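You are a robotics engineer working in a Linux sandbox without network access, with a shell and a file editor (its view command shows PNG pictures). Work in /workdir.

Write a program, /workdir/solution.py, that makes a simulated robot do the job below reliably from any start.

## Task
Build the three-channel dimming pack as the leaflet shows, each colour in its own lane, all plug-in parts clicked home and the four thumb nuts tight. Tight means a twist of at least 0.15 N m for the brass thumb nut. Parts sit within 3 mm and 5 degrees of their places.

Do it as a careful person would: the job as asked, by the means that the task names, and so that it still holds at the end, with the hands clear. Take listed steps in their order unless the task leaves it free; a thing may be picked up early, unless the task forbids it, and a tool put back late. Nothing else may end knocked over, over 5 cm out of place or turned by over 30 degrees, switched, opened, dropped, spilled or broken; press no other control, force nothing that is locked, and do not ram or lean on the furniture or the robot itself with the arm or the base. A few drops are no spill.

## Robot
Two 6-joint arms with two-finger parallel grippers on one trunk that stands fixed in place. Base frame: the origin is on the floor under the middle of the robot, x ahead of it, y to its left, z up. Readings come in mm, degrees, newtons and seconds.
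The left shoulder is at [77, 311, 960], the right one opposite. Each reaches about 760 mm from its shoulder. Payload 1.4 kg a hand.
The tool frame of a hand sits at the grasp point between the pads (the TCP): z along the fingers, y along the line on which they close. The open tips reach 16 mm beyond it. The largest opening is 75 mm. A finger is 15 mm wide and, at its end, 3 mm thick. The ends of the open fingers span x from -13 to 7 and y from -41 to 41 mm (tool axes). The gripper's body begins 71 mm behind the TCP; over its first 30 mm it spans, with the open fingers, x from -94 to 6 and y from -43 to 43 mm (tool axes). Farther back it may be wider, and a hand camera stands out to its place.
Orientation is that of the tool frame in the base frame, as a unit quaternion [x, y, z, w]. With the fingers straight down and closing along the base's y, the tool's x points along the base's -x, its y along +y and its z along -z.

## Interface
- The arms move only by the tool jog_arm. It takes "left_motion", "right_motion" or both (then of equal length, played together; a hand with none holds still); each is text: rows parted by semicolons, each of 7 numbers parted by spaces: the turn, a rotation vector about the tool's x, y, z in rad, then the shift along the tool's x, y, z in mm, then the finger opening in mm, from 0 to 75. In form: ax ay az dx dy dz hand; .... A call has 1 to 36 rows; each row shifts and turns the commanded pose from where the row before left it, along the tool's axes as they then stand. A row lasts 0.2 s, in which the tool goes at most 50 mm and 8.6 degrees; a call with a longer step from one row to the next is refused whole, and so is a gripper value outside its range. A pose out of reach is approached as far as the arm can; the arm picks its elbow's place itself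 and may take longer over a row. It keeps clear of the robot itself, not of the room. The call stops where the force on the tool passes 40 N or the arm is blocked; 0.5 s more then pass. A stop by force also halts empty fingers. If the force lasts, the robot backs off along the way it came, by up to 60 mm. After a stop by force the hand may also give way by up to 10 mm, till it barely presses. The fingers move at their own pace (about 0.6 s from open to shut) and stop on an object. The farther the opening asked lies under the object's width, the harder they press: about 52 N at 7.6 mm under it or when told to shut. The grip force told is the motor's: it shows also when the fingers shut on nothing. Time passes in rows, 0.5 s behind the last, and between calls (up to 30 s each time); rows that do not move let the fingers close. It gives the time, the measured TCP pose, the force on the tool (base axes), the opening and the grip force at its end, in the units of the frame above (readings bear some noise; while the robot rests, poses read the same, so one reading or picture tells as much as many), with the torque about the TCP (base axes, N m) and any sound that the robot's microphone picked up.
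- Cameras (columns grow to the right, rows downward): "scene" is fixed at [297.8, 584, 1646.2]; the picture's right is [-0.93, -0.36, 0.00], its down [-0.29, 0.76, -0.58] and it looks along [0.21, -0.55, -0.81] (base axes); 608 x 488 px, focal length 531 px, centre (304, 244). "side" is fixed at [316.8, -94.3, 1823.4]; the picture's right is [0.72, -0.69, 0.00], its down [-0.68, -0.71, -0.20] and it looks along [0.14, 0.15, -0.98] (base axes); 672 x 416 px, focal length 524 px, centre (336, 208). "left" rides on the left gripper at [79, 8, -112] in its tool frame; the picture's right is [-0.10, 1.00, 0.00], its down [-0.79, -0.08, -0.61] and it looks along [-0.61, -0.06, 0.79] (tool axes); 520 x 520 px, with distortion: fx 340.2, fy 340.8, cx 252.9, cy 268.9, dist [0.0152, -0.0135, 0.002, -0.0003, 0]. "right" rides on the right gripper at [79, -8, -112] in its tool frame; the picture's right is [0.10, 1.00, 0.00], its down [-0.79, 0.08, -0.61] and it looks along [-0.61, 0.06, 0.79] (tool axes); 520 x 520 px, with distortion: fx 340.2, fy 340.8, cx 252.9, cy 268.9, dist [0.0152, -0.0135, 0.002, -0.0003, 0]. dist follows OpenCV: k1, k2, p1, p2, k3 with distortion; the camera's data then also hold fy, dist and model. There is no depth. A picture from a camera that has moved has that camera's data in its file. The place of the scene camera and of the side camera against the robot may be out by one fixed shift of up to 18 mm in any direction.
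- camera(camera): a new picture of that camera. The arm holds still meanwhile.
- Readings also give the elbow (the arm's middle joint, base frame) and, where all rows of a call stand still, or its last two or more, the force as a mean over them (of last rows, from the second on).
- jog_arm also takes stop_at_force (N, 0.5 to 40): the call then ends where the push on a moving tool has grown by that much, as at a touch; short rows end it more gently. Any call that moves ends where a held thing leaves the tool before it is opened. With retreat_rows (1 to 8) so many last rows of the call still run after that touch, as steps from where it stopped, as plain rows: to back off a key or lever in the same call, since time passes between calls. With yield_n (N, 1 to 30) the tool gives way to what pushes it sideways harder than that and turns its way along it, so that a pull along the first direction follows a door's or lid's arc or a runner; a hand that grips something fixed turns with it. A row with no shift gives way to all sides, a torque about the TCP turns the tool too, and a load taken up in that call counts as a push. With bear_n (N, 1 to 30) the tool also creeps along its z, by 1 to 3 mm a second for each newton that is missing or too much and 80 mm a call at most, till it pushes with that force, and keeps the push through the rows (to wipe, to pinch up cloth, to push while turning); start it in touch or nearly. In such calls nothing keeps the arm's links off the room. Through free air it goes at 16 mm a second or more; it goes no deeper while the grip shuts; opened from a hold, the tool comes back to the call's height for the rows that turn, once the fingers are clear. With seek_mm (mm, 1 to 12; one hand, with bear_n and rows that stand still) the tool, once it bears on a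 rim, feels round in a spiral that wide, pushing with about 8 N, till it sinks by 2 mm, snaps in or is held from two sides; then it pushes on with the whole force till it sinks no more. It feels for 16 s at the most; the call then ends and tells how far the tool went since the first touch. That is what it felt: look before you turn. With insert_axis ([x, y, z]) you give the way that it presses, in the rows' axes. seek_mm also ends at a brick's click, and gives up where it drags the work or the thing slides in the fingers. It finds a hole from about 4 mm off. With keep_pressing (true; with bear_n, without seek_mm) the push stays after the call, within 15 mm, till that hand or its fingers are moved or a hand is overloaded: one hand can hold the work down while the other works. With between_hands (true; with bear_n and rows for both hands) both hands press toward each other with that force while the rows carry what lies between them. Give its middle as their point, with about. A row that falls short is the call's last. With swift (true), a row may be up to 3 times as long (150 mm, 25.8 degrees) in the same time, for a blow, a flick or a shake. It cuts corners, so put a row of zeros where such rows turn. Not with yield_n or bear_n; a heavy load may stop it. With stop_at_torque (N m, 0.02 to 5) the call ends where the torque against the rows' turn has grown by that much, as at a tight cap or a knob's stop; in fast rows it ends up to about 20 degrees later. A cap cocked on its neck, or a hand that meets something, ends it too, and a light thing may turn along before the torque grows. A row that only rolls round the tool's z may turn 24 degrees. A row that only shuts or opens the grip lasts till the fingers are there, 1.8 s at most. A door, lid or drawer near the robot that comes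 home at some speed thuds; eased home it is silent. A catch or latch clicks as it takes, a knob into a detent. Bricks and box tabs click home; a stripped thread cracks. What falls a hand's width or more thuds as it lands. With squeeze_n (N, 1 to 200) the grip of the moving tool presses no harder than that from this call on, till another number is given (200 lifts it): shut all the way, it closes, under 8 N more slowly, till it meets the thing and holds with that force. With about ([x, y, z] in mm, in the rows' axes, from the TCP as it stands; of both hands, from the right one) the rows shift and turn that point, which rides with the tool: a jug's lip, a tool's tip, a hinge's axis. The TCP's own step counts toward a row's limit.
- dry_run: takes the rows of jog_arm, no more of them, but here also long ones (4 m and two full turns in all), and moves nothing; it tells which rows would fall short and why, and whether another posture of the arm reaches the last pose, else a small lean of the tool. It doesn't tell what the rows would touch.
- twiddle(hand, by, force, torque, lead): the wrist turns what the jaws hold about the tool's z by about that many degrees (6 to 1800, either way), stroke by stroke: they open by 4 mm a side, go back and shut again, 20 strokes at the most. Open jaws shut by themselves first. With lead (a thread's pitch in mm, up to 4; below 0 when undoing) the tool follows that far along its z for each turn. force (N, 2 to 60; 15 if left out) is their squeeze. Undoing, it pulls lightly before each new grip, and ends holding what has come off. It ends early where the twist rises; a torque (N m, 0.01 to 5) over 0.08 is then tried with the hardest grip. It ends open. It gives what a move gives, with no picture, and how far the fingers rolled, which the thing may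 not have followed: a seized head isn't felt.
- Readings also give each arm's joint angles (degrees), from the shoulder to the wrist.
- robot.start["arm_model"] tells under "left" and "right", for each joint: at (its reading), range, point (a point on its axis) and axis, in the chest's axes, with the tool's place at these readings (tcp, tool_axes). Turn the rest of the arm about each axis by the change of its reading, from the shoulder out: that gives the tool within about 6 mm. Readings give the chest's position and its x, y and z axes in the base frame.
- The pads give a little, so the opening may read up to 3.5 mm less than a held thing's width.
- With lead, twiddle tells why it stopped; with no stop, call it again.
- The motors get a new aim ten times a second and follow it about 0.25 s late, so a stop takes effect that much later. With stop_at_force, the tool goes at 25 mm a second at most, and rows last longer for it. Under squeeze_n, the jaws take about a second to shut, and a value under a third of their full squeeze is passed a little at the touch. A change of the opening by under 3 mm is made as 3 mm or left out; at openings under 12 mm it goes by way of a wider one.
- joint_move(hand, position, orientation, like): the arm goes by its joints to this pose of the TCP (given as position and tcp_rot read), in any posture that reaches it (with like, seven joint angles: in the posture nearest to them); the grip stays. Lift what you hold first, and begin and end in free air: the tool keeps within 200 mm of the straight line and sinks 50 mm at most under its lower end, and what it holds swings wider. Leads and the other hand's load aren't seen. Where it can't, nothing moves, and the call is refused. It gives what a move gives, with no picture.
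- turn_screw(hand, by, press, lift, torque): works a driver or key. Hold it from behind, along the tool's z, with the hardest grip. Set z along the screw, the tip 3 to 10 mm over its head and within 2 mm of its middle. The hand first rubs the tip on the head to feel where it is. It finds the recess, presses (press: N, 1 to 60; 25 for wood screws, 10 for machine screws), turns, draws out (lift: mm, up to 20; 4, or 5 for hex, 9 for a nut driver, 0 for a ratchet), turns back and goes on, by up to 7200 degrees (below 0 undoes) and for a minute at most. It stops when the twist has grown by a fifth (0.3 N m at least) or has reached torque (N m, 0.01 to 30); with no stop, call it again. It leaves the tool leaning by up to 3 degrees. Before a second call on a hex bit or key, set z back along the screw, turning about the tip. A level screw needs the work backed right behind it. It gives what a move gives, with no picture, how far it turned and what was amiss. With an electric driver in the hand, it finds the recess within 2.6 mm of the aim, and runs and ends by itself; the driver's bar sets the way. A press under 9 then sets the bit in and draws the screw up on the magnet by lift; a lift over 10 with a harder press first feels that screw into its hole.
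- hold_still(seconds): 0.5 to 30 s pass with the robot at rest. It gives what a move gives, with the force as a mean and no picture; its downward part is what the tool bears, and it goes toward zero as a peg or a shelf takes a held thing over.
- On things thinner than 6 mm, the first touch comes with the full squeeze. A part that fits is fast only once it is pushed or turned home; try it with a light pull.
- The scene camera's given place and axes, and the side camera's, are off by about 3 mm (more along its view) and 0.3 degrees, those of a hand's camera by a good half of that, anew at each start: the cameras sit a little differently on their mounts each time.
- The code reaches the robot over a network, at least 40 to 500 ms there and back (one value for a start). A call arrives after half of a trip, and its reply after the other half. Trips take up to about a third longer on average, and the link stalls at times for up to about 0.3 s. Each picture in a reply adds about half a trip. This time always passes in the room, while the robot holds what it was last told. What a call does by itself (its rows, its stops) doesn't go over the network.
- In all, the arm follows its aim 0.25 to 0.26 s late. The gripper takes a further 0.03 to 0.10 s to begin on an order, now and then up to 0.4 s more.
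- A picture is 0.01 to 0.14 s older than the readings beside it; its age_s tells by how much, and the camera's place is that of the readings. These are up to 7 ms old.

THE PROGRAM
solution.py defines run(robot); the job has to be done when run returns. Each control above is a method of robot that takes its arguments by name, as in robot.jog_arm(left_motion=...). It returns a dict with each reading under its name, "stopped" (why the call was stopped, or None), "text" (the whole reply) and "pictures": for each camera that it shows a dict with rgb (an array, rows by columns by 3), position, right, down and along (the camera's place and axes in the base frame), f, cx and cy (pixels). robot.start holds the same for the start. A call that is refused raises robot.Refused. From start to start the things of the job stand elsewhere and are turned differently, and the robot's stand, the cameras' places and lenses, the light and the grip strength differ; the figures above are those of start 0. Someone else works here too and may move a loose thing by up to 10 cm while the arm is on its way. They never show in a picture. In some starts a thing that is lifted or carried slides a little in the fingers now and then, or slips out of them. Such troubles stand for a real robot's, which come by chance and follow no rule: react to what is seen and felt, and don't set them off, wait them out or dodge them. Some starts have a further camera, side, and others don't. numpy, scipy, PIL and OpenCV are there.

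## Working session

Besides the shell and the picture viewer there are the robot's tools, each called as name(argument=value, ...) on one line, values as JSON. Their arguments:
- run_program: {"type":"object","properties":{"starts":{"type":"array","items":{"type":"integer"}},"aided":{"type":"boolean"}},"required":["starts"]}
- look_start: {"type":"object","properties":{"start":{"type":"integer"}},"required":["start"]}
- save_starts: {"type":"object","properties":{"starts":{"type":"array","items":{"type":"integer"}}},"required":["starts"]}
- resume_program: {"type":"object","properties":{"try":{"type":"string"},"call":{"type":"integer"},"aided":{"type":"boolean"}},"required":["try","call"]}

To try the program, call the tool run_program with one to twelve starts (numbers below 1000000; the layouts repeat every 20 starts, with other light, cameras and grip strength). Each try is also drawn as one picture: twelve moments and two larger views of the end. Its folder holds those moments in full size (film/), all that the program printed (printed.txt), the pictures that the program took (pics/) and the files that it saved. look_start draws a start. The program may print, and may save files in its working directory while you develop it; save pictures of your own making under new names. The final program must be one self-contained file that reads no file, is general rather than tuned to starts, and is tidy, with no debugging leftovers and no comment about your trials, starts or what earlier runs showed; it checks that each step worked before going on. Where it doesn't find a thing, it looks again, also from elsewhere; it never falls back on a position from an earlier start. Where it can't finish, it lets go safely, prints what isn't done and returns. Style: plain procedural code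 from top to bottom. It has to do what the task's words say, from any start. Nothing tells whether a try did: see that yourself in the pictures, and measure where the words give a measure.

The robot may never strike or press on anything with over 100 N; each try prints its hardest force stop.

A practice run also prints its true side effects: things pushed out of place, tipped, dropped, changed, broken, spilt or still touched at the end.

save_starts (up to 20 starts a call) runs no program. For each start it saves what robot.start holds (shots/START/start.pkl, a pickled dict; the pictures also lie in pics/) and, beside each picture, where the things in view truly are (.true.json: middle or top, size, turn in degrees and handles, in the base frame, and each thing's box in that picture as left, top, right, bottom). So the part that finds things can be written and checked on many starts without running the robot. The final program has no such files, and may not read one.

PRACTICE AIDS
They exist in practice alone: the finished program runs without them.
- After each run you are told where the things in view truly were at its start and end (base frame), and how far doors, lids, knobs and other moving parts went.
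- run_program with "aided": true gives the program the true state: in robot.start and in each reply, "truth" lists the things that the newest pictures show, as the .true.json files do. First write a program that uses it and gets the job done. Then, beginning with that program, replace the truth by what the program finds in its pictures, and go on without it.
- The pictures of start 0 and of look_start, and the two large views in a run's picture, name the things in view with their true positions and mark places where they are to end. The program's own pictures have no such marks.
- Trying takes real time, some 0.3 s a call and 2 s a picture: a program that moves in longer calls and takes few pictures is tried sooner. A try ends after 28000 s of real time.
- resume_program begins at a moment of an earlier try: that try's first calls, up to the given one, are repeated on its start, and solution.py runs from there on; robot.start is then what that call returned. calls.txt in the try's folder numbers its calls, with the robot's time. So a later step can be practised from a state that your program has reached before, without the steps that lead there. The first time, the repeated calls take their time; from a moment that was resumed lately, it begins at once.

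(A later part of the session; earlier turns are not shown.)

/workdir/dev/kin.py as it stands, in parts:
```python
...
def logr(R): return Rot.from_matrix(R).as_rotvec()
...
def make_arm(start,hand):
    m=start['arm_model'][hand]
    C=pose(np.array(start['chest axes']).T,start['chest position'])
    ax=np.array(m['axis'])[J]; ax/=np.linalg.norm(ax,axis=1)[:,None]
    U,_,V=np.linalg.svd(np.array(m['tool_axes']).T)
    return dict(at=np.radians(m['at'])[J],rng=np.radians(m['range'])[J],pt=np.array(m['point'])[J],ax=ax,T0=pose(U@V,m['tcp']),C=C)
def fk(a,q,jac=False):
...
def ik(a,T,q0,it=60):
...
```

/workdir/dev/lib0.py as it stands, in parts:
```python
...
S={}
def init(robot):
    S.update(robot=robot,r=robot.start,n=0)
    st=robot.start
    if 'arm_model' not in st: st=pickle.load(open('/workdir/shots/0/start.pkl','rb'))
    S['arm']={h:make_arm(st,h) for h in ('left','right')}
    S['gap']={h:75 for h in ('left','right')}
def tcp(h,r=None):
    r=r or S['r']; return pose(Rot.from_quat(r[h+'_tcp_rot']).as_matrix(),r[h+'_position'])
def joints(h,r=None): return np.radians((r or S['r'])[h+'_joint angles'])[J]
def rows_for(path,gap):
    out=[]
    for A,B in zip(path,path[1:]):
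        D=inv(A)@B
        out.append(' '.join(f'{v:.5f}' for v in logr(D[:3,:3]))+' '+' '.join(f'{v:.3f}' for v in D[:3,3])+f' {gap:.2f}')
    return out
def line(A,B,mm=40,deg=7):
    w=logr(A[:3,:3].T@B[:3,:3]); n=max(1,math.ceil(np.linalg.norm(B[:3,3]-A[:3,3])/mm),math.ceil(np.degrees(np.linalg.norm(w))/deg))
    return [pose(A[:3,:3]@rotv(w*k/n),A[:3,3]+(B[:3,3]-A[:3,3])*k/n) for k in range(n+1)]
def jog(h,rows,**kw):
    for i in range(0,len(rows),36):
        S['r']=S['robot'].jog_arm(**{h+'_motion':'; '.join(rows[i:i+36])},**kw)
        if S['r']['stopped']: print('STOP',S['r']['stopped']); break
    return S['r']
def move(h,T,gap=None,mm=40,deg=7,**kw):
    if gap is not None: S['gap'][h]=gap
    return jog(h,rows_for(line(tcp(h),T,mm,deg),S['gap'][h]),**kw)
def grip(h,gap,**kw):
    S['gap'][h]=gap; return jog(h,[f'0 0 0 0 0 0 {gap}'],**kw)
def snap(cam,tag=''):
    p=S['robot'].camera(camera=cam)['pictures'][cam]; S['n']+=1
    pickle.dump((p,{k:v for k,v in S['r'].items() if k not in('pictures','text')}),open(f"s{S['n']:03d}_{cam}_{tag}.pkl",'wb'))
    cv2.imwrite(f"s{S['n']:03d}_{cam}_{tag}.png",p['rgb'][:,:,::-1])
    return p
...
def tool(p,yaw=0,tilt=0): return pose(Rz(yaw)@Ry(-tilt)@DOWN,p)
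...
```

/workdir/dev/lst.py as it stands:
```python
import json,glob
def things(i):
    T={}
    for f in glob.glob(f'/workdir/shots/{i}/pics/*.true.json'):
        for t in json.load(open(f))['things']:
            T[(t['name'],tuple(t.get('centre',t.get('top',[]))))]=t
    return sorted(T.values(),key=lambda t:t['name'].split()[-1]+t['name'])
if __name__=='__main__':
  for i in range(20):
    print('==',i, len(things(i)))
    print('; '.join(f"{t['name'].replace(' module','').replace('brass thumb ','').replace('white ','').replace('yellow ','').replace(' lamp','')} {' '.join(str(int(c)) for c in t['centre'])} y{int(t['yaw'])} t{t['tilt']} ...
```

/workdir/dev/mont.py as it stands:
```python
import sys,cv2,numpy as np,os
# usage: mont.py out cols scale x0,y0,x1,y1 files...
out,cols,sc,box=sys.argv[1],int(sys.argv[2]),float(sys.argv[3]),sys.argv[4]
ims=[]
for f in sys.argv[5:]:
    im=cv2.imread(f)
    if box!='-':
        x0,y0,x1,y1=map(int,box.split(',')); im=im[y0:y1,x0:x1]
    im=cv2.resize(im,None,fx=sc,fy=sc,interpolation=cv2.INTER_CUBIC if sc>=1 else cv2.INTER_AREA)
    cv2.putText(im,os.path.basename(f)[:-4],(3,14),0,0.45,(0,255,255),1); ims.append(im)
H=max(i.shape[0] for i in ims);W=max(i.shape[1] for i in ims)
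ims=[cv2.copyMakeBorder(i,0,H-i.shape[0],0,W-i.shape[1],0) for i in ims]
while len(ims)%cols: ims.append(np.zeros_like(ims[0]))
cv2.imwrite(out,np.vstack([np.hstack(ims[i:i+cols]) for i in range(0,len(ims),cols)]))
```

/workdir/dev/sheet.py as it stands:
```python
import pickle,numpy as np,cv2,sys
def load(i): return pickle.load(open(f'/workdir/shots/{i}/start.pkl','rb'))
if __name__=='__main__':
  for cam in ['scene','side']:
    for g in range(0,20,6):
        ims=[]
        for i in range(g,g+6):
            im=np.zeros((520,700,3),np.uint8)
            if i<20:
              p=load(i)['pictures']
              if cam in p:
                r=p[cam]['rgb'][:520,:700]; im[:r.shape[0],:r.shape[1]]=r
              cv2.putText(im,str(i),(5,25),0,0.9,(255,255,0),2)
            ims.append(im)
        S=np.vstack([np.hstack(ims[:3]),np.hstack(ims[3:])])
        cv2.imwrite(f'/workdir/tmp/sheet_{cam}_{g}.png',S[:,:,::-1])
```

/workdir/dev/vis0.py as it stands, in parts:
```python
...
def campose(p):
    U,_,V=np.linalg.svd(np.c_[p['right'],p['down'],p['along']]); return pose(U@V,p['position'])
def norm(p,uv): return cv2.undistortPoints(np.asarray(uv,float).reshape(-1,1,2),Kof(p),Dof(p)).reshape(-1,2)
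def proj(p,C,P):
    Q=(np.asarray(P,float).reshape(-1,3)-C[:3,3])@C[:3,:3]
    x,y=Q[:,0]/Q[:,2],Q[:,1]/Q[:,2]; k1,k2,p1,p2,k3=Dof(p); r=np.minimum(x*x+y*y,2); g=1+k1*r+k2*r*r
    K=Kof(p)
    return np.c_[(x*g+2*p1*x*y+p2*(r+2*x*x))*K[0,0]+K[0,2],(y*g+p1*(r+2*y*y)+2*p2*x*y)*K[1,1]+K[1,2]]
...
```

View /workdir/tmp/a.png

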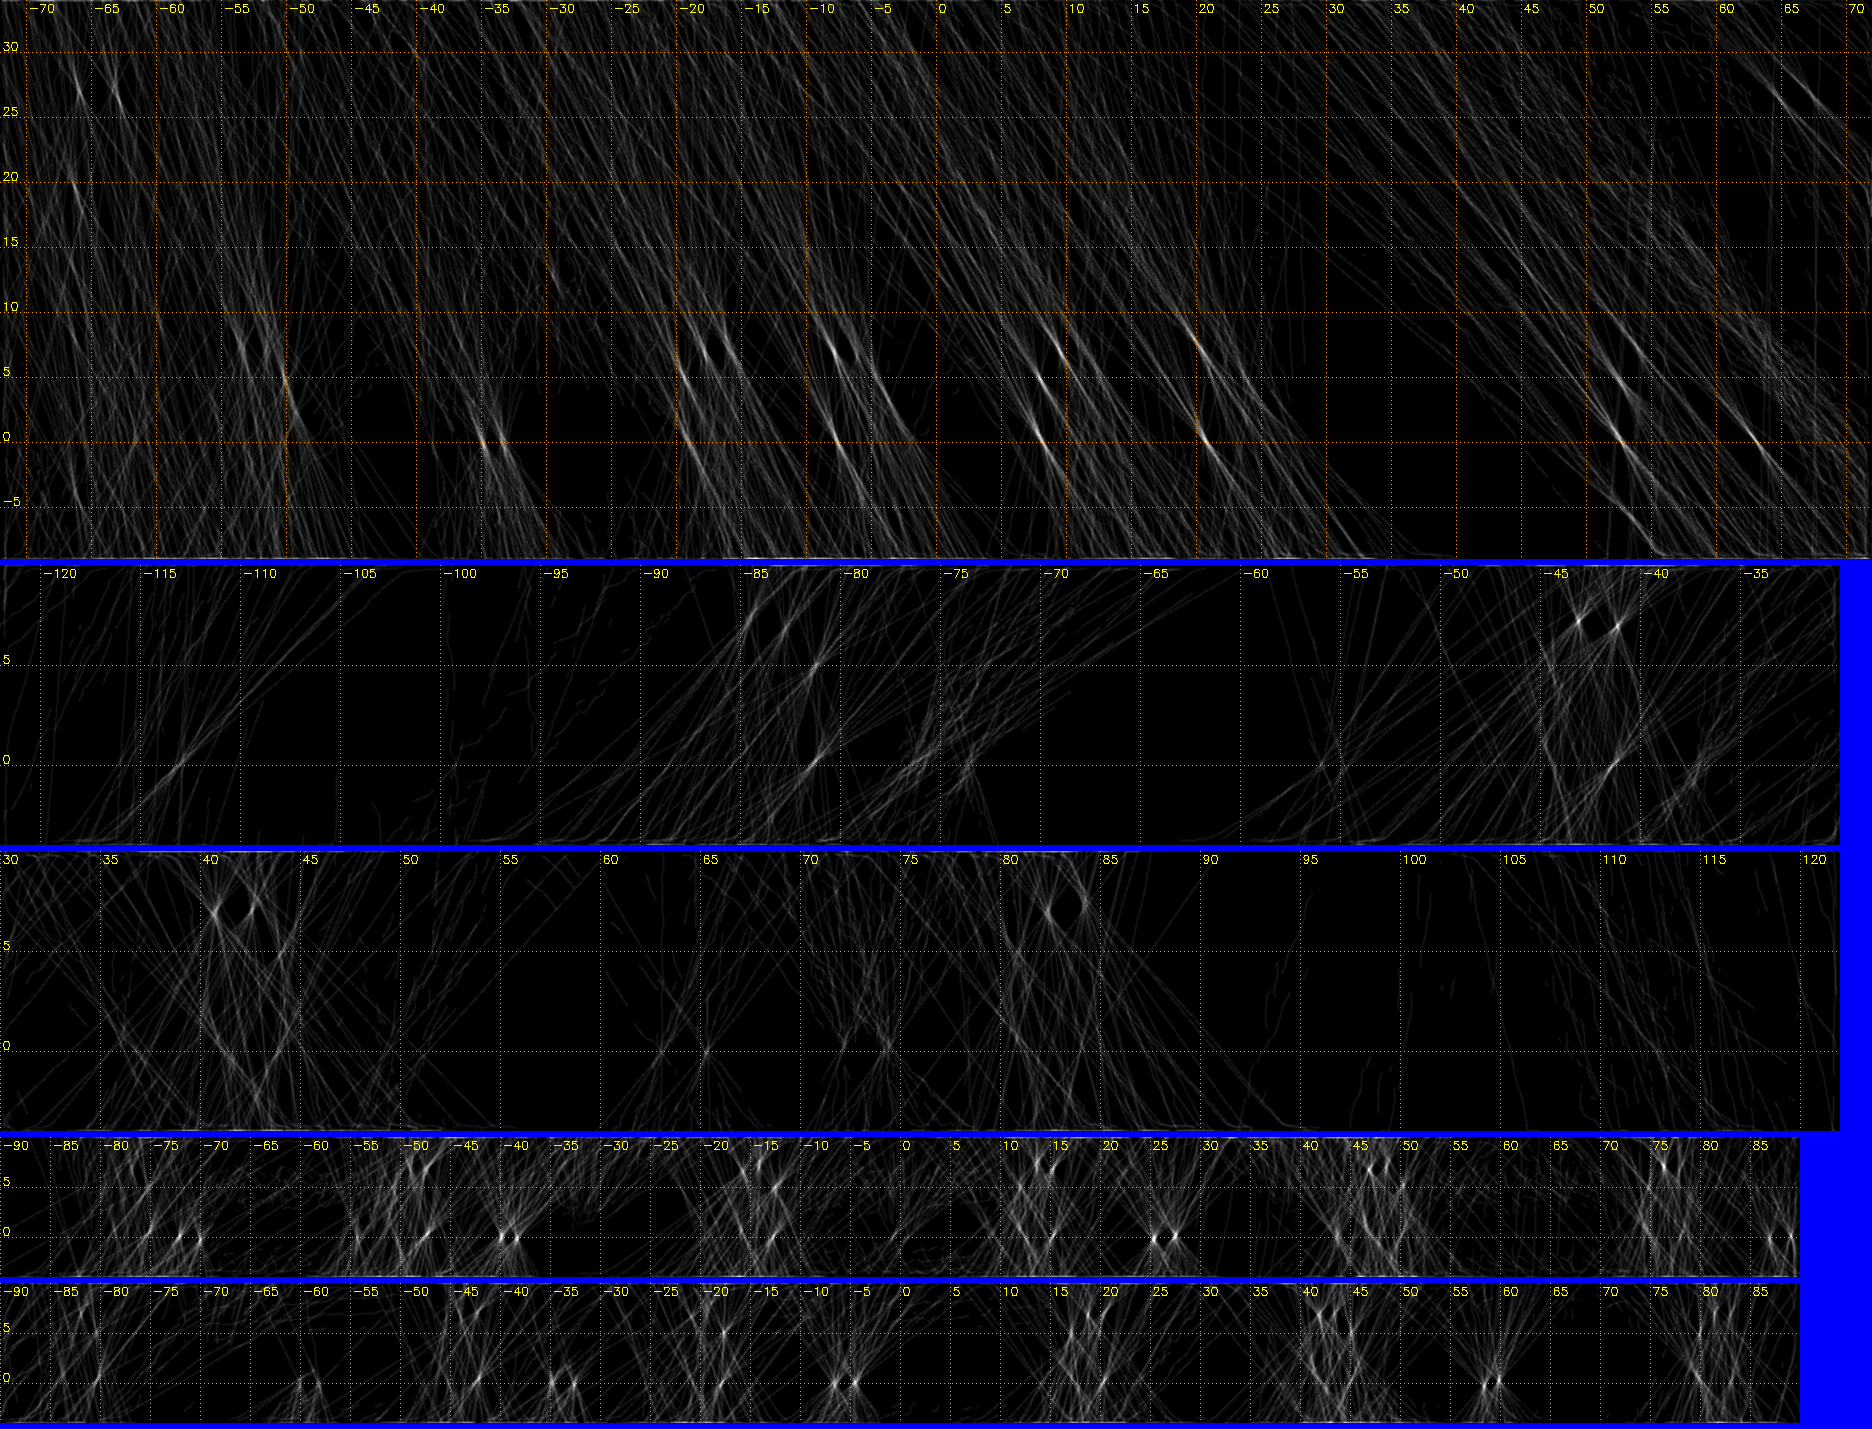

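```bash
cd /workdir; df -h . | tail -1; cat > solution.py <<'E'
import sys,time; sys.path.insert(0,'/workdir/dev')
from lib0 import *
def run(robot):
    init(robot); a=S['arm']['left']; L=[]
    def show(t): r=S['r']; print(t,tcp('left')[:3,3],np.degrees(joints('left')),r.get('left_mean force',r['left_wrist_force']),r['left_torque'],r['stopped'])
    def jm(P): S['r']=robot.joint_move(hand='left',position=list(P[:3,3]),orientation=list(Rot.from_matrix(P[:3,:3]).as_quat()))
    grip('left',0)
    for P in (tool([280,40,790],0,0),tool([440,280,790],0,35)):
        U=P.copy(); U[2,3]=880; jm(U); jog('left',rows_for(line(U,P),0)); C=P.copy(); qc,e=ik(a,C,joints('left'))
        for k in range(14):
            N=C.copy(); N[2,3]-=4 if k>0 else 16; jog('left',rows_for([C,N],0)+['0 0 0 0 0 0 0']*3); C=N; qc,e=ik(a,C,qc)
            if k%2: show(f'{C[2,3]} {np.degrees(qc-joints("left"))}')
            L.append((qc,dict(S['r'])))
            if S['r']['stopped'] or abs(S['r']['left_wrist_force'][2])>30: break
        jog('left',rows_for(line(C,P,10),0)); show('back')
        ax=list(P[:3,:3].T@[0,0,-1])
        jog('left',['0 0 0 %.2f %.2f %.2f 0'%tuple(np.array(ax)*5)]*8,stop_at_force=5); show('touch')
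        jog('left',['0 0 0 0 0 0 0']*2); show('zero')
        jog('left',['0 0 0 0 0 0 0']*10,bear_n=25,seek_mm=2,insert_axis=ax); show('seek'); print(S['r']['text'].split('chest')[0][-500:])
        jog('left',['0 0 0 0 0 0 0']*2); show('zero')
        try:
            jog('left',['0 0 0 0 0 0 0']*10,bear_n=25,insert_axis=ax); show('bear'); 
        except robot.Refused as e: print(e)
        jog('left',['0 0 0 0 0 0 0']*2); show('zero')
        jog('left',['0 0 0 %.2f %.2f %.2f 0'%tuple(np.array(ax)*-20)]*4); show('up')
    pickle.dump(L,open('stiff.pkl','wb'))
    snap('scene')
    jm(tool([300,-100,880],-50,0)); move('left',tool([300,-100,785],-50,0)); show('side')
    for k in range(6):
        d=tcp('left')[:3,:3].T@[7,0,0]; jog('left',['0 0 0 %.2f %.2f %.2f 0'%tuple(d)]+['0 0 0 0 0 0 0']*2); show('push')
    move('left',tool([300,-100,880],-50,0)); jm(tool([330,330,980],0,0)); snap('scene')
E
```

```text
/dev/vda        252G  1.7G   80G   2% /
```

run_program(starts=[13])

```text
start 13: the program ran to its end; ended at 116 s after 59 calls; force stops 0; side effects: none; picture: runs/007_start13/film.png
truly, at the start (base frame, mm): black face plate middle [426.0, -403.0, 778.0], turned -90.0 degrees; white outlet module middle [459.0, 173.0, 767.0], turned -90.0 degrees; white outlet module middle [459.0, 103.0, 767.0], turned -90.0 degrees; white outlet module middle [459.0, 33.0, 767.0], turned -90.0 degrees; yellow fuse middle [355.0, 227.0, 757.0], turned 40.0 degrees; yellow fuse middle [383.0, 140.0, 757.0], turned -10.0 degrees; yellow fuse middle [411.0, 55.0, 757.0], turned 158.0 degrees; red dimmer module middle [317.0, 127.0, 766.0], turned -148.0 degrees; green dimmer module middle [245.0, -95.0, 766.0], turned 173.0 degrees; blue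 dimmer module middle [235.0, 223.0, 766.0], turned 164.0 degrees; brass thumb nut middle [225.0, -147.0, 757.0], turned 123.0 degrees; brass thumb nut middle [277.0, -15.0, 757.0], turned -13.0 degrees; brass thumb nut middle [216.0, 63.0, 757.0], turned 56.0 degrees; brass thumb nut middle [199.0, 114.0, 757.0], turned 140.0 degrees; red lamp lens middle [277.0, -414.0, 758.0], turned 116.0 degrees; green lamp lens middle [315.0, -377.0, 758.0], turned 141.0 degrees
truly, at the end (base frame, mm): black face plate middle [426.0, -403.0, 778.0], turned -90.0 degrees; white outlet module middle [459.0, 173.0, 767.0], turned -90.0 degrees; white outlet module middle [459.0, 103.0, 767.0], turned -90.0 degrees; white outlet module middle [459.0, 33.0, 767.0], turned -90.0 degrees; yellow fuse middle [355.0, 227.0, 757.0], turned 40.0 degrees; yellow fuse middle [383.0, 140.0, 757.0], turned -10.0 degrees; yellow fuse middle [411.0, 55.0, 757.0], turned 158.0 degrees; red dimmer module middle [317.0, 127.0, 766.0], turned -148.0 degrees; green dimmer module middle [245.0, -95.0, 766.0], turned 173.0 degrees; blue dimmer module middle [235.0, 223.0, 766.0], turned 164.0 degrees; brass thumb nut middle [225.0, -147.0, 757.0], turned 123.0 degrees; brass thumb nut middle [277.0, -15.0, 757.0], turned -13.0 degrees; brass thumb nut middle [216.0, 63.0, 757.0], turned 56.0 degrees; brass thumb nut middle [199.0, 114.0, 757.0], turned 140.0 degrees; red lamp lens middle [277.0, -414.0, 758.0], turned 116.0 degrees; green lamp lens middle [315.0, -377.0, 758.0], turned 141.0 degrees
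1.2 280.7 754.9] [  3.5  28.7 133.9 -18.3  92.1   2.8] [-16.38, 0.73, 30.6] [-0.06, 0.26, 0.01] None
back [438.1 280.7 786.3] [  3.5  22.  132.8  -9.6  92.1   2.8] [-0.6, -0.2, -2.1] [-0.01, -0.06, -0.02] None
STOP stopped in row 7 (left hand): the force on the tool changed by as much as was asked; the commanded pose now lies on the row's line, as far along as the tool got
touch [438.9 280.7 762.7] [  3.5  26.8 133.5 -15.3  92.1   2.8] [0.4, -0.3, -0.3] [0.06, -0.03, 0.02] stopped in row 7 (left hand): the force on the tool changed by as much as was asked; the commanded pose now lies on the row's line, as far along as the tool got
zero [438.9 280.7 762.7] [  3.5  26.8 133.5 -15.3  92.1   2.8] [1.35, 0.3, -1.73] [0.01, -0.02, -0.02] None
seek [440.4 280.4 756.3] [  3.5  28.2 135.8 -21.5  91.9   2.1] [-6.12, 0.08, 12.16] [-0.02, 0.1, 0.03] None
91.9, 2.1]
left_elbow: [203.9, 291.1, 1192.9]
right_position: [316.7, -322.1, 972.1]
right_tcp_rot: [-0.003, 1.0, 0.002, 0.0]
right_wrist_force: [-0.8, -0.1, 0.2]
right_mean force: [-0.01, 0.04, 0.0]
right_torque: [0.0, -0.01, 0.01]
right_finger_gap: 75.2
right_grasp_force: 0.0
right_joint angles: [-4.3, 6.4, 0.0, 99.6, 74.0, 89.8, -4.6]
right_elbow: [109.1, -304.1, 1222.0]
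left joints allow a turn about the tool's z of: [120.0, -120.0]
the left tool went since the first touch: [0.6, 0.0, -0.1]

zero [440.4 280.4 756.3] [  3.5  28.2 135.8 -21.5  91.9   2.1] [-3.12, 0.22, 9.97] [0.0, 0.09, 0.03] None
bear [440.3 280.8 754.7] [  3.6  28.5 136.5 -23.1  92.2   2.5] [-14.08, 0.94, 26.4] [-0.02, 0.1, 0.03] None
zero [440.3 280.8 754.7] [  3.6  28.5 136.5 -23.1  92.2   2.5] [-15.85, 0.57, 27.51] [0.0, 0.09, -0.05] None
up [427.2 280.4 803.8] [  3.8  17.  134.2  -5.8  92.3   2.7] [-0.7, 0.1, -6.4] [0.04, -0.14, -0.04] None
side [296.1 -96.4 788.9] [58.4 64.6 49.3 66.6 89.9  8.2] [3.6, -5.3, 0.2] [0.05, 0.04, 0.0] None
push [301.3 -97.1 786.7] [57.9 66.  47.1 67.4 89.9  7.8] [-4.93, 7.07, 0.47] [-0.05, -0.03, 0.03] None
push [308.6 -96.2 786.1] [57.2 67.9 43.6 69.3 90.   7.2] [-6.99, 10.16, 0.14] [-0.1, -0.02, -0.01] None
push [312.2 -95.6 786.8] [56.8 69.4 40.5 71.3 89.8  6.6] [-7.76, 9.23, 0.65] [-0.01, -0.04, 0.02] None
push [313.3 -95.8 787.5] [56.5 71.7 35.9 74.5 89.3  6.1] [-7.75, 7.53, 1.01] [-0.04, -0.13, 0.02] None
push [314.1 -95.6 788.1] [56.2 74.5 30.4 78.2 88.5  5.7] [-8.64, 7.12, 0.86] [0.04, -0.14, -0.02] None
push [315.5 -95.9 788.4] [55.9 79.1 21.3 83.5 87.7  5.1] [-9.38, 6.39, 2.17] [0.05, -0.18, -0.06] None
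```

```bash
cd /workdir/runs/007_start13; head -30 printed.txt | cut -c1-200; python3 /workdir/dev/mont.py /workdir/tmp/a.png 2 2 180,200,460,420 s001*.png s002*.png; cd ../../dev; cat > t1.py <<'E'
from lib0 import *
from sheet import load
a=make_arm(load(13),'left')
L=pickle.load(open('/workdir/runs/007_start13/stiff.pkl','rb'))
for qc,r in L[3::3]:
    q=joints('left',r); T,Jm,_=fk(a,q,True); w=np.r_[np.array(r['left_mean force'])/1000,r['left_torque']]
    print(np.degrees(qc-q).round(1),(-Jm.T@w).round(2),((-Jm.T@w)/(qc-q)).round(0))
E
python3 t1.py
```

```text
770.0 [-0.03  0.36  0.17 -0.42 -0.2   0.17] [281.2  39.9 772.3] [ 44.6  36.2 107.   36.7  90.2  44.4] [-0.75, 0.43, 1.65] [0.02, 0.0, 0.0] None
762.0 [-0.03  0.79  0.38 -0.97 -0.2   0.17] [281.5  39.2 767.6] [ 44.6  36.9 107.1  35.8  90.2  44.4] [-0.45, 0.14, 3.78] [0.04, -0.05, 0.01] None
754.0 [ 0.07  1.86  0.65 -2.3  -0.    0.27] [281.7  39.1 767. ] [ 44.5  37.  107.1  35.7  90.   44.3] [-1.64, 1.81, 8.45] [0.03, -0.07, 0.02] None
746.0 [ 0.07  2.96  0.85 -3.61  0.2   0.37] [281.2  38.7 766.5] [ 44.5  37.1 107.1  35.6  89.8  44.2] [-1.03, 2.2, 13.07] [0.09, -0.05, 0.0] None
738.0 [ 0.07  3.99  1.21 -5.09  0.3   0.37] [280.7  38.6 766.1] [ 44.5  37.3 106.9  35.7  89.7  44.2] [-0.93, 2.06, 17.0] [0.12, -0.09, 0.05] None
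730.0 [ 0.17  5.05  1.4  -6.45  0.6   0.57] [281.   38.5 765.5] [ 44.4  37.5 106.8  35.7  89.4  44. ] [-1.9, 2.95, 21.3] [0.11, -0.24, 0.07] None
722.0 [ 0.47  5.93  1.95 -8.28  1.2   0.87] [281.1  38.4 765. ] [ 44.1  37.9 106.3  36.2  88.8  43.7] [-2.96, 5.18, 26.34] [0.14, -0.34, 0.0] None
back [278.3  39.7 787. ] [ 44.5  34.4 106.2  39.8  89.2  44.1] [3.6, -4.7, -2.9] [-0.12, 0.04, -0.04] None
STOP stopped in row 3 (left hand): the force on the tool changed by as much as was asked; the commanded pose now lies on the row's line, as far along as the tool got
touch [279.2  38.2 785.4] [ 44.5  34.6 106.2  39.2  89.2  44.2] [0.2, 0.6, 0.2] [-0.07, 0.05, -0.02] stopped in row 3 (left hand): the force on the tool changed by as much as was asked; the commanded 
zero [279.7  38.7 785.3] [ 44.4  34.6 106.2  39.2  89.2  44.2] [1.03, -1.52, -0.82] [-0.04, 0.05, 0.0] None
seek [280.8  38.1 766.5] [ 44.2  36.8 107.8  34.5  88.9  43.7] [0.29, 1.17, 10.67] [0.14, 0.04, 0.03] None
88.9, 43.7]
left_elbow: [188.1, 176.1, 1171.0]
right_position: [316.7, -322.1, 972.1]
right_tcp_rot: [-0.003, 1.0, 0.002, 0.0]
right_wrist_force: [0.2, -0.1, 0.2]
right_mean force: [0.07, 0.03, 0.05]
right_torque: [0.02, 0.0, -0.02]
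right_finger_gap: 75.2
right_grasp_force: 0.1
right_joint angles: [-4.2, 6.4, 0.0, 99.6, 74.0, 89.8, -4.6]
right_elbow: [109.1, -304.1, 1222.0]
left joints allow a turn about the tool's z of: [170.0, -70.0]
the left tool went since the first touch: [-0.1, -0.1, 0.0]

zero [280.9  38.  766.5] [ 44.2  36.8 107.8  34.5  88.9  43.7] [-1.15, 2.75, 12.25] [-0.01, -0.08, 0.03] None
bear [281.2  37.8 765.4] [ 44.2  37.4 107.2  35.   88.8  43.8] [-2.06, 4.12, 22.66] [0.13, -0.22, -0.01] None
zero [281.2  37.8 765.4] [ 44.2  37.4 107.2  35.   88.8  43.8] [-2.06, 4.06, 24.61] [0.11, -0.24, 0.01] None
up [277.4  43.4 802.6] [ 44.3  31.7 106.4  42.1  89.6  44.2] [0.6, 1.7, -1.7] [-0.06, 0.0, -0.01] None
[-0.   0.8  0.4 -1.  -0.2  0.2] [-0.08  1.14  0.45 -0.21  0.09 -0.  ] [133.  82.  67.  12. -25.  -1.]
[ 0.1  2.4  0.9 -2.9  0.1  0.3] [-0.1   2.75  0.22 -1.23  0.27  0.06] [-85.  67.  14.  24. 155.  14.]
[ 0.1  4.   1.2 -5.1  0.3  0.4] [ 0.26  5.03  1.86 -1.06  0.25  0.04] [224.  72.  89.  12.  49.   6.]
[ 0.2  5.6  1.5 -7.2  0.7  0.7] [ 0.37  6.82  2.   -1.77  0.25  0.13] [128.  70.  75.  14.  21.  11.]
[ 0.2  0.1  0.2 -0.2  0.   0.1] [-0.1   0.65  0.36  0.12  0.05 -0.06] [-33. 287.  95. -35.  59. -25.]
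[ 0.1  0.2  0.1 -0.1  0.   0.1] [ 0.03  0.68  0.52  0.21 -0.04  0.04] [  22.  178.  241. -139.  -45.   16.]
[-0.   2.2 -0.  -1.7 -0.1  0.1] [ 0.15  3.43  0.47 -0.08 -0.06  0.03] [ -422.    90. -2441.     3.    72.    11.]
[ 0.1  4.6 -0.3 -3.6 -0.1  0.1] [ 0.09  6.64  0.34 -0.33 -0.1   0.05] [ 62.  82. -68.   5. 119.  22.]
```

View /workdir/tmp/a.png

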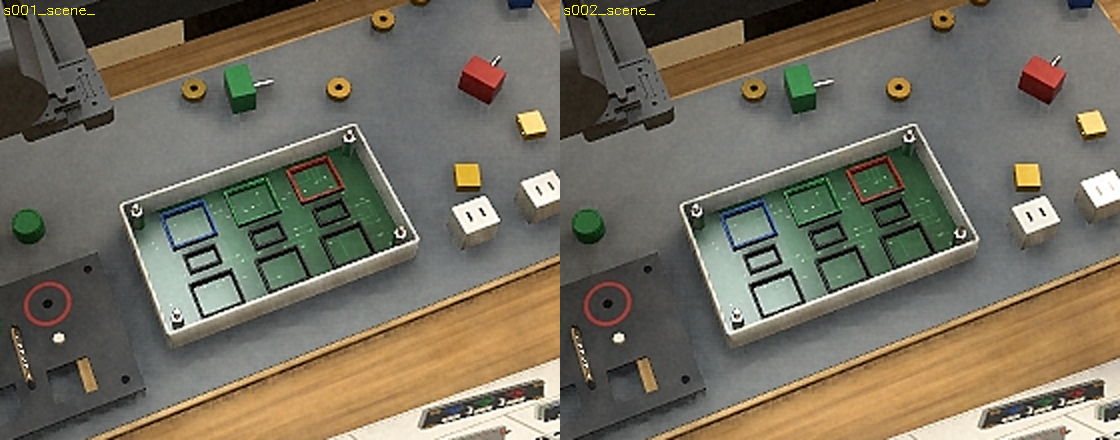

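```bash
cd /workdir/runs/007_start13; python3 -c "
import cv2,glob,numpy as np
a,b=[cv2.imread(f,0).astype(np.float32) for f in sorted(glob.glob('s00*scene*.png'))]
for n,(x,y) in dict(left=(255,315),right=(370,305),mid=(315,315),plate=(190,370),outlet=(418,308)).items():
    W=np.eye(2,3,dtype=np.float32); print(n,cv2.findTransformECC(a[y-20:y+20,x-20:x+20],b[y-20:y+20,x-20:x+20],W,cv2.MOTION_TRANSLATION)[1][:,2])
"
```

```text
left [-0.00142666  0.00781957]
right [0.0284578  0.04707938]
mid [-0.00116078 -0.03055736]
plate [ 0.02886576 -0.02150719]
outlet [ 0.05558773 -0.00393138]
```

```bash
cd /workdir
cat > dev/fing.py <<'E'
from vis0 import *
from sheet import load
from scipy.ndimage import map_coordinates
d='/workdir/runs/005_start0/'
Ms={h:[] for h in('left','right')}
for f in glob.glob('/workdir/runs/00[45]*/s*.pkl'):
    p,r=pickle.load(open(f,'rb')); h=f.split('/')[-1].split('_')[1]; Ms[h].append(inv(tcp(h,r))@campose(p))
for i in range(20):
    s=load(i)
    for h in Ms: Ms[h].append(inv(tcp(h,s))@campose(s['pictures'][h]))
MT={}
for h in Ms:
    m=np.mean(Ms[h],0); MT[h]=m; print(h,m[:3,3].round(3).tolist(),logr(m[:3,:3]).round(5).tolist())
def rows(p,g,h,vs):
    im=cv2.GaussianBlur(p['rgb'].astype(np.float32).mean(2),(0,0),.8); out={}
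    for sg in(-1,1):
        tip=proj(p,MT[h],[[6,sg*(g/2+1.5),11]])[0]; pts=[]
        for dv in vs:
            v=int(tip[1]+dv); u=int(round(proj(p,MT[h],[[6,sg*(g/2+1.5),11-dv*.62]])[0][0])); row=im[v]; th=row[u]+22
            a=u
            while row[a]<th and a>3:a-=1
            b=u
            while row[b]<th and b<516:b+=1
            gr=np.abs(np.gradient(row)); e=[]
            for k in(a,b):
                k=k-2+np.argmax(gr[k-2:k+3]); k=min(max(k,1),518); e.append(k+.5*(gr[k-1]-gr[k+1])/(gr[k-1]-2*gr[k]+gr[k+1]-1e-9))
            pts.append([[e[0],v],[e[1],v]][::sg])
        out[sg]=np.array(pts)
    return out
def onplane(p,h,uv,ax,c):
    n=norm(p,uv); dd=np.c_[n,np.ones(len(n))]@MT[h][:3,:3].T; return MT[h][:3,3]+dd*((c-MT[h][ax,3])/dd[:,ax])[:,None]
vs=np.arange(1,110,1)
for h in MT:
  for g in(75,50,24):
    p=pickle.load(open(glob.glob(d+f'*{h}_gap{g}.pkl')[0],'rb'))[0]; o=rows(p,g,h,vs)
    for sg in(-1,1):
        O=onplane(p,h,o[sg][:,1],0,6.5); I=onplane(p,h,o[sg][:,0],1,sg*g/2)
        print(h,g,sg,'thick',np.interp([-12,-8,-4,0,4,10,20,30,40],-O[:,2],sg*O[:,1]-g/2).round(1),'slope x',np.interp([-12,-8,-4,0,4,10,15],-I[:,2],I[:,0]).round(1))
E
cd dev; python3 fing.py
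```

```text
left [79.053, 7.484, -112.224] [-0.49662, -0.54671, 1.60173]
right [78.841, -7.73, -112.174] [-0.53429, -0.48357, 1.4158]
left 75 -1 thick [ 2.4  2.6  3.4  4.1  4.8  6.2  8.8 13.5 21.8] slope x [ -8.7 -12.3 -15.9 -19.2 -21.9 -26.2 -29.3]
left 75 1 thick [ 2.8  3.   3.6  4.3  5.1  6.1  9.8 14.1 18.3] slope x [-11.4 -13.4 -17.4 -20.3 -24.1 -26.3 -28.1]
left 50 -1 thick [ 2.5  2.9  3.7  4.4  5.   6.1  9.7 21.  17.8] slope x [ -8.1 -11.3 -15.5 -18.7 -21.2 -25.  -28.4]
left 50 1 thick [ 2.9  3.1  3.9  4.5  5.3  6.4 10.1 14.3 18.9] slope x [  2.4   3.6   4.6   5.1 -20.8 -23.4 -25. ]
left 24 -1 thick [ 3.   3.3  4.   4.7  5.4  6.4  9.8 13.9 18.1] slope x [ -7.1 -11.1 -14.6 -17.5 -19.6 -22.3 -24.7]
left 24 1 thick [ 2.9  3.2  6.3 10.5  5.6  7.4 10.2 15.1 18.7] slope x [-11.8  -9.4  -6.5  -3.6  -0.7   3.7   7.3]
right 75 -1 thick [ 4.1  4.3  5.   5.7  6.4  7.5 10.8 15.1 19.2] slope x [  6.8   5.4   7.6 -11.5 -14.8 -18.5 -21.3]
right 75 1 thick [15.3  1.   1.8  2.5  3.2  4.2  7.8 12.  16.3] slope x [119.7 119.7 119.7 119.7 119.7 119.7 -35.2]
right 50 -1 thick [ 4.5  4.7  5.3  6.1  6.7  7.8 11.2 15.4 19.5] slope x [  9.6   9.6   6.5   8.9  -8.3 -10.   -5.4]
right 50 1 thick [ 0.9  1.3  2.   2.7  3.5  4.5  8.1 12.3 16.4] slope x [-20.2 -38.2 -34.4 -30.9 -31.  -33.4 -35.7]
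right 24 -1 thick [ 4.8  5.   5.7  6.3  9.2  8.2 11.7 15.7 19.9] slope x [23.9 23.9 23.9 23.9 23.9 23.9 23.9]
right 24 1 thick [ 1.3  1.6  2.3  3.   3.7  4.9  8.3 12.6 17. ] slope x [-26.5 -38.1 -34.3 -32.4 -38.7 -35.4 -36.8]
```

```bash
cd /workdir; ls; ls dev runs; cat solution.py
```

```text
dev
pics
runs
shots
solution.py
start0
tmp
dev:
__pycache__
cal0.py
fing.py
geo1.py
geo2.py
kin.py
lib0.py
lst.py
mont.py
sfm.py
sheet.py
t1.py
t2.py
vis0.py

runs:
002_start0
003_start13
004_start13
005_start0
006_start1
006_start2
007_start13
import sys,time; sys.path.insert(0,'/workdir/dev')
from lib0 import *
def run(robot):
    init(robot); a=S['arm']['left']; L=[]
    def show(t): r=S['r']; print(t,tcp('left')[:3,3],np.degrees(joints('left')),r.get('left_mean force',r['left_wrist_force']),r['left_torque'],r['stopped'])
    def jm(P): S['r']=robot.joint_move(hand='left',position=list(P[:3,3]),orientation=list(Rot.from_matrix(P[:3,:3]).as_quat()))
    grip('left',0)
    for P in (tool([280,40,790],0,0),tool([440,280,790],0,35)):
        U=P.copy(); U[2,3]=880; jm(U); jog('left',rows_for(line(U,P),0)); C=P.copy(); qc,e=ik(a,C,joints('left'))
        for k in range(14):
            N=C.copy(); N[2,3]-=4 if k>0 else 16; jog('left',rows_for([C,N],0)+['0 0 0 0 0 0 0']*3); C=N; qc,e=ik(a,C,qc)
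            if k%2: show(f'{C[2,3]} {np.degrees(qc-joints("left"))}')
            L.append((qc,dict(S['r'])))
            if S['r']['stopped'] or abs(S['r']['left_wrist_force'][2])>30: break
        jog('left',rows_for(line(C,P,10),0)); show('back')
        ax=list(P[:3,:3].T@[0,0,-1])
        jog('left',['0 0 0 %.2f %.2f %.2f 0'%tuple(np.array(ax)*5)]*8,stop_at_force=5); show('touch')
        jog('left',['0 0 0 0 0 0 0']*2); show('zero')
        jog('left',['0 0 0 0 0 0 0']*10,bear_n=25,seek_mm=2,insert_axis=ax); show('seek'); print(S['r']['text'].split('chest')[0][-500:])
        jog('left',['0 0 0 0 0 0 0']*2); show('zero')
        try:
            jog('left',['0 0 0 0 0 0 0']*10,bear_n=25,insert_axis=ax); show('bear'); 
        except robot.Refused as e: print(e)
        jog('left',['0 0 0 0 0 0 0']*2); show('zero')
        jog('left',['0 0 0 %.2f %.2f %.2f 0'%tuple(np.array(ax)*-20)]*4); show('up')
    pickle.dump(L,open('stiff.pkl','wb'))
    snap('scene')
    jm(tool([300,-100,880],-50,0)); move('left',tool([300,-100,785],-50,0)); show('side')
    for k in range(6):
        d=tcp('left')[:3,:3].T@[7,0,0]; jog('left',['0 0 0 %.2f %.2f %.2f 0'%tuple(d)]+['0 0 0 0 0 0 0']*2); show('push')
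    move('left',tool([300,-100,880],-50,0)); jm(tool([330,330,980],0,0)); snap('scene')
```

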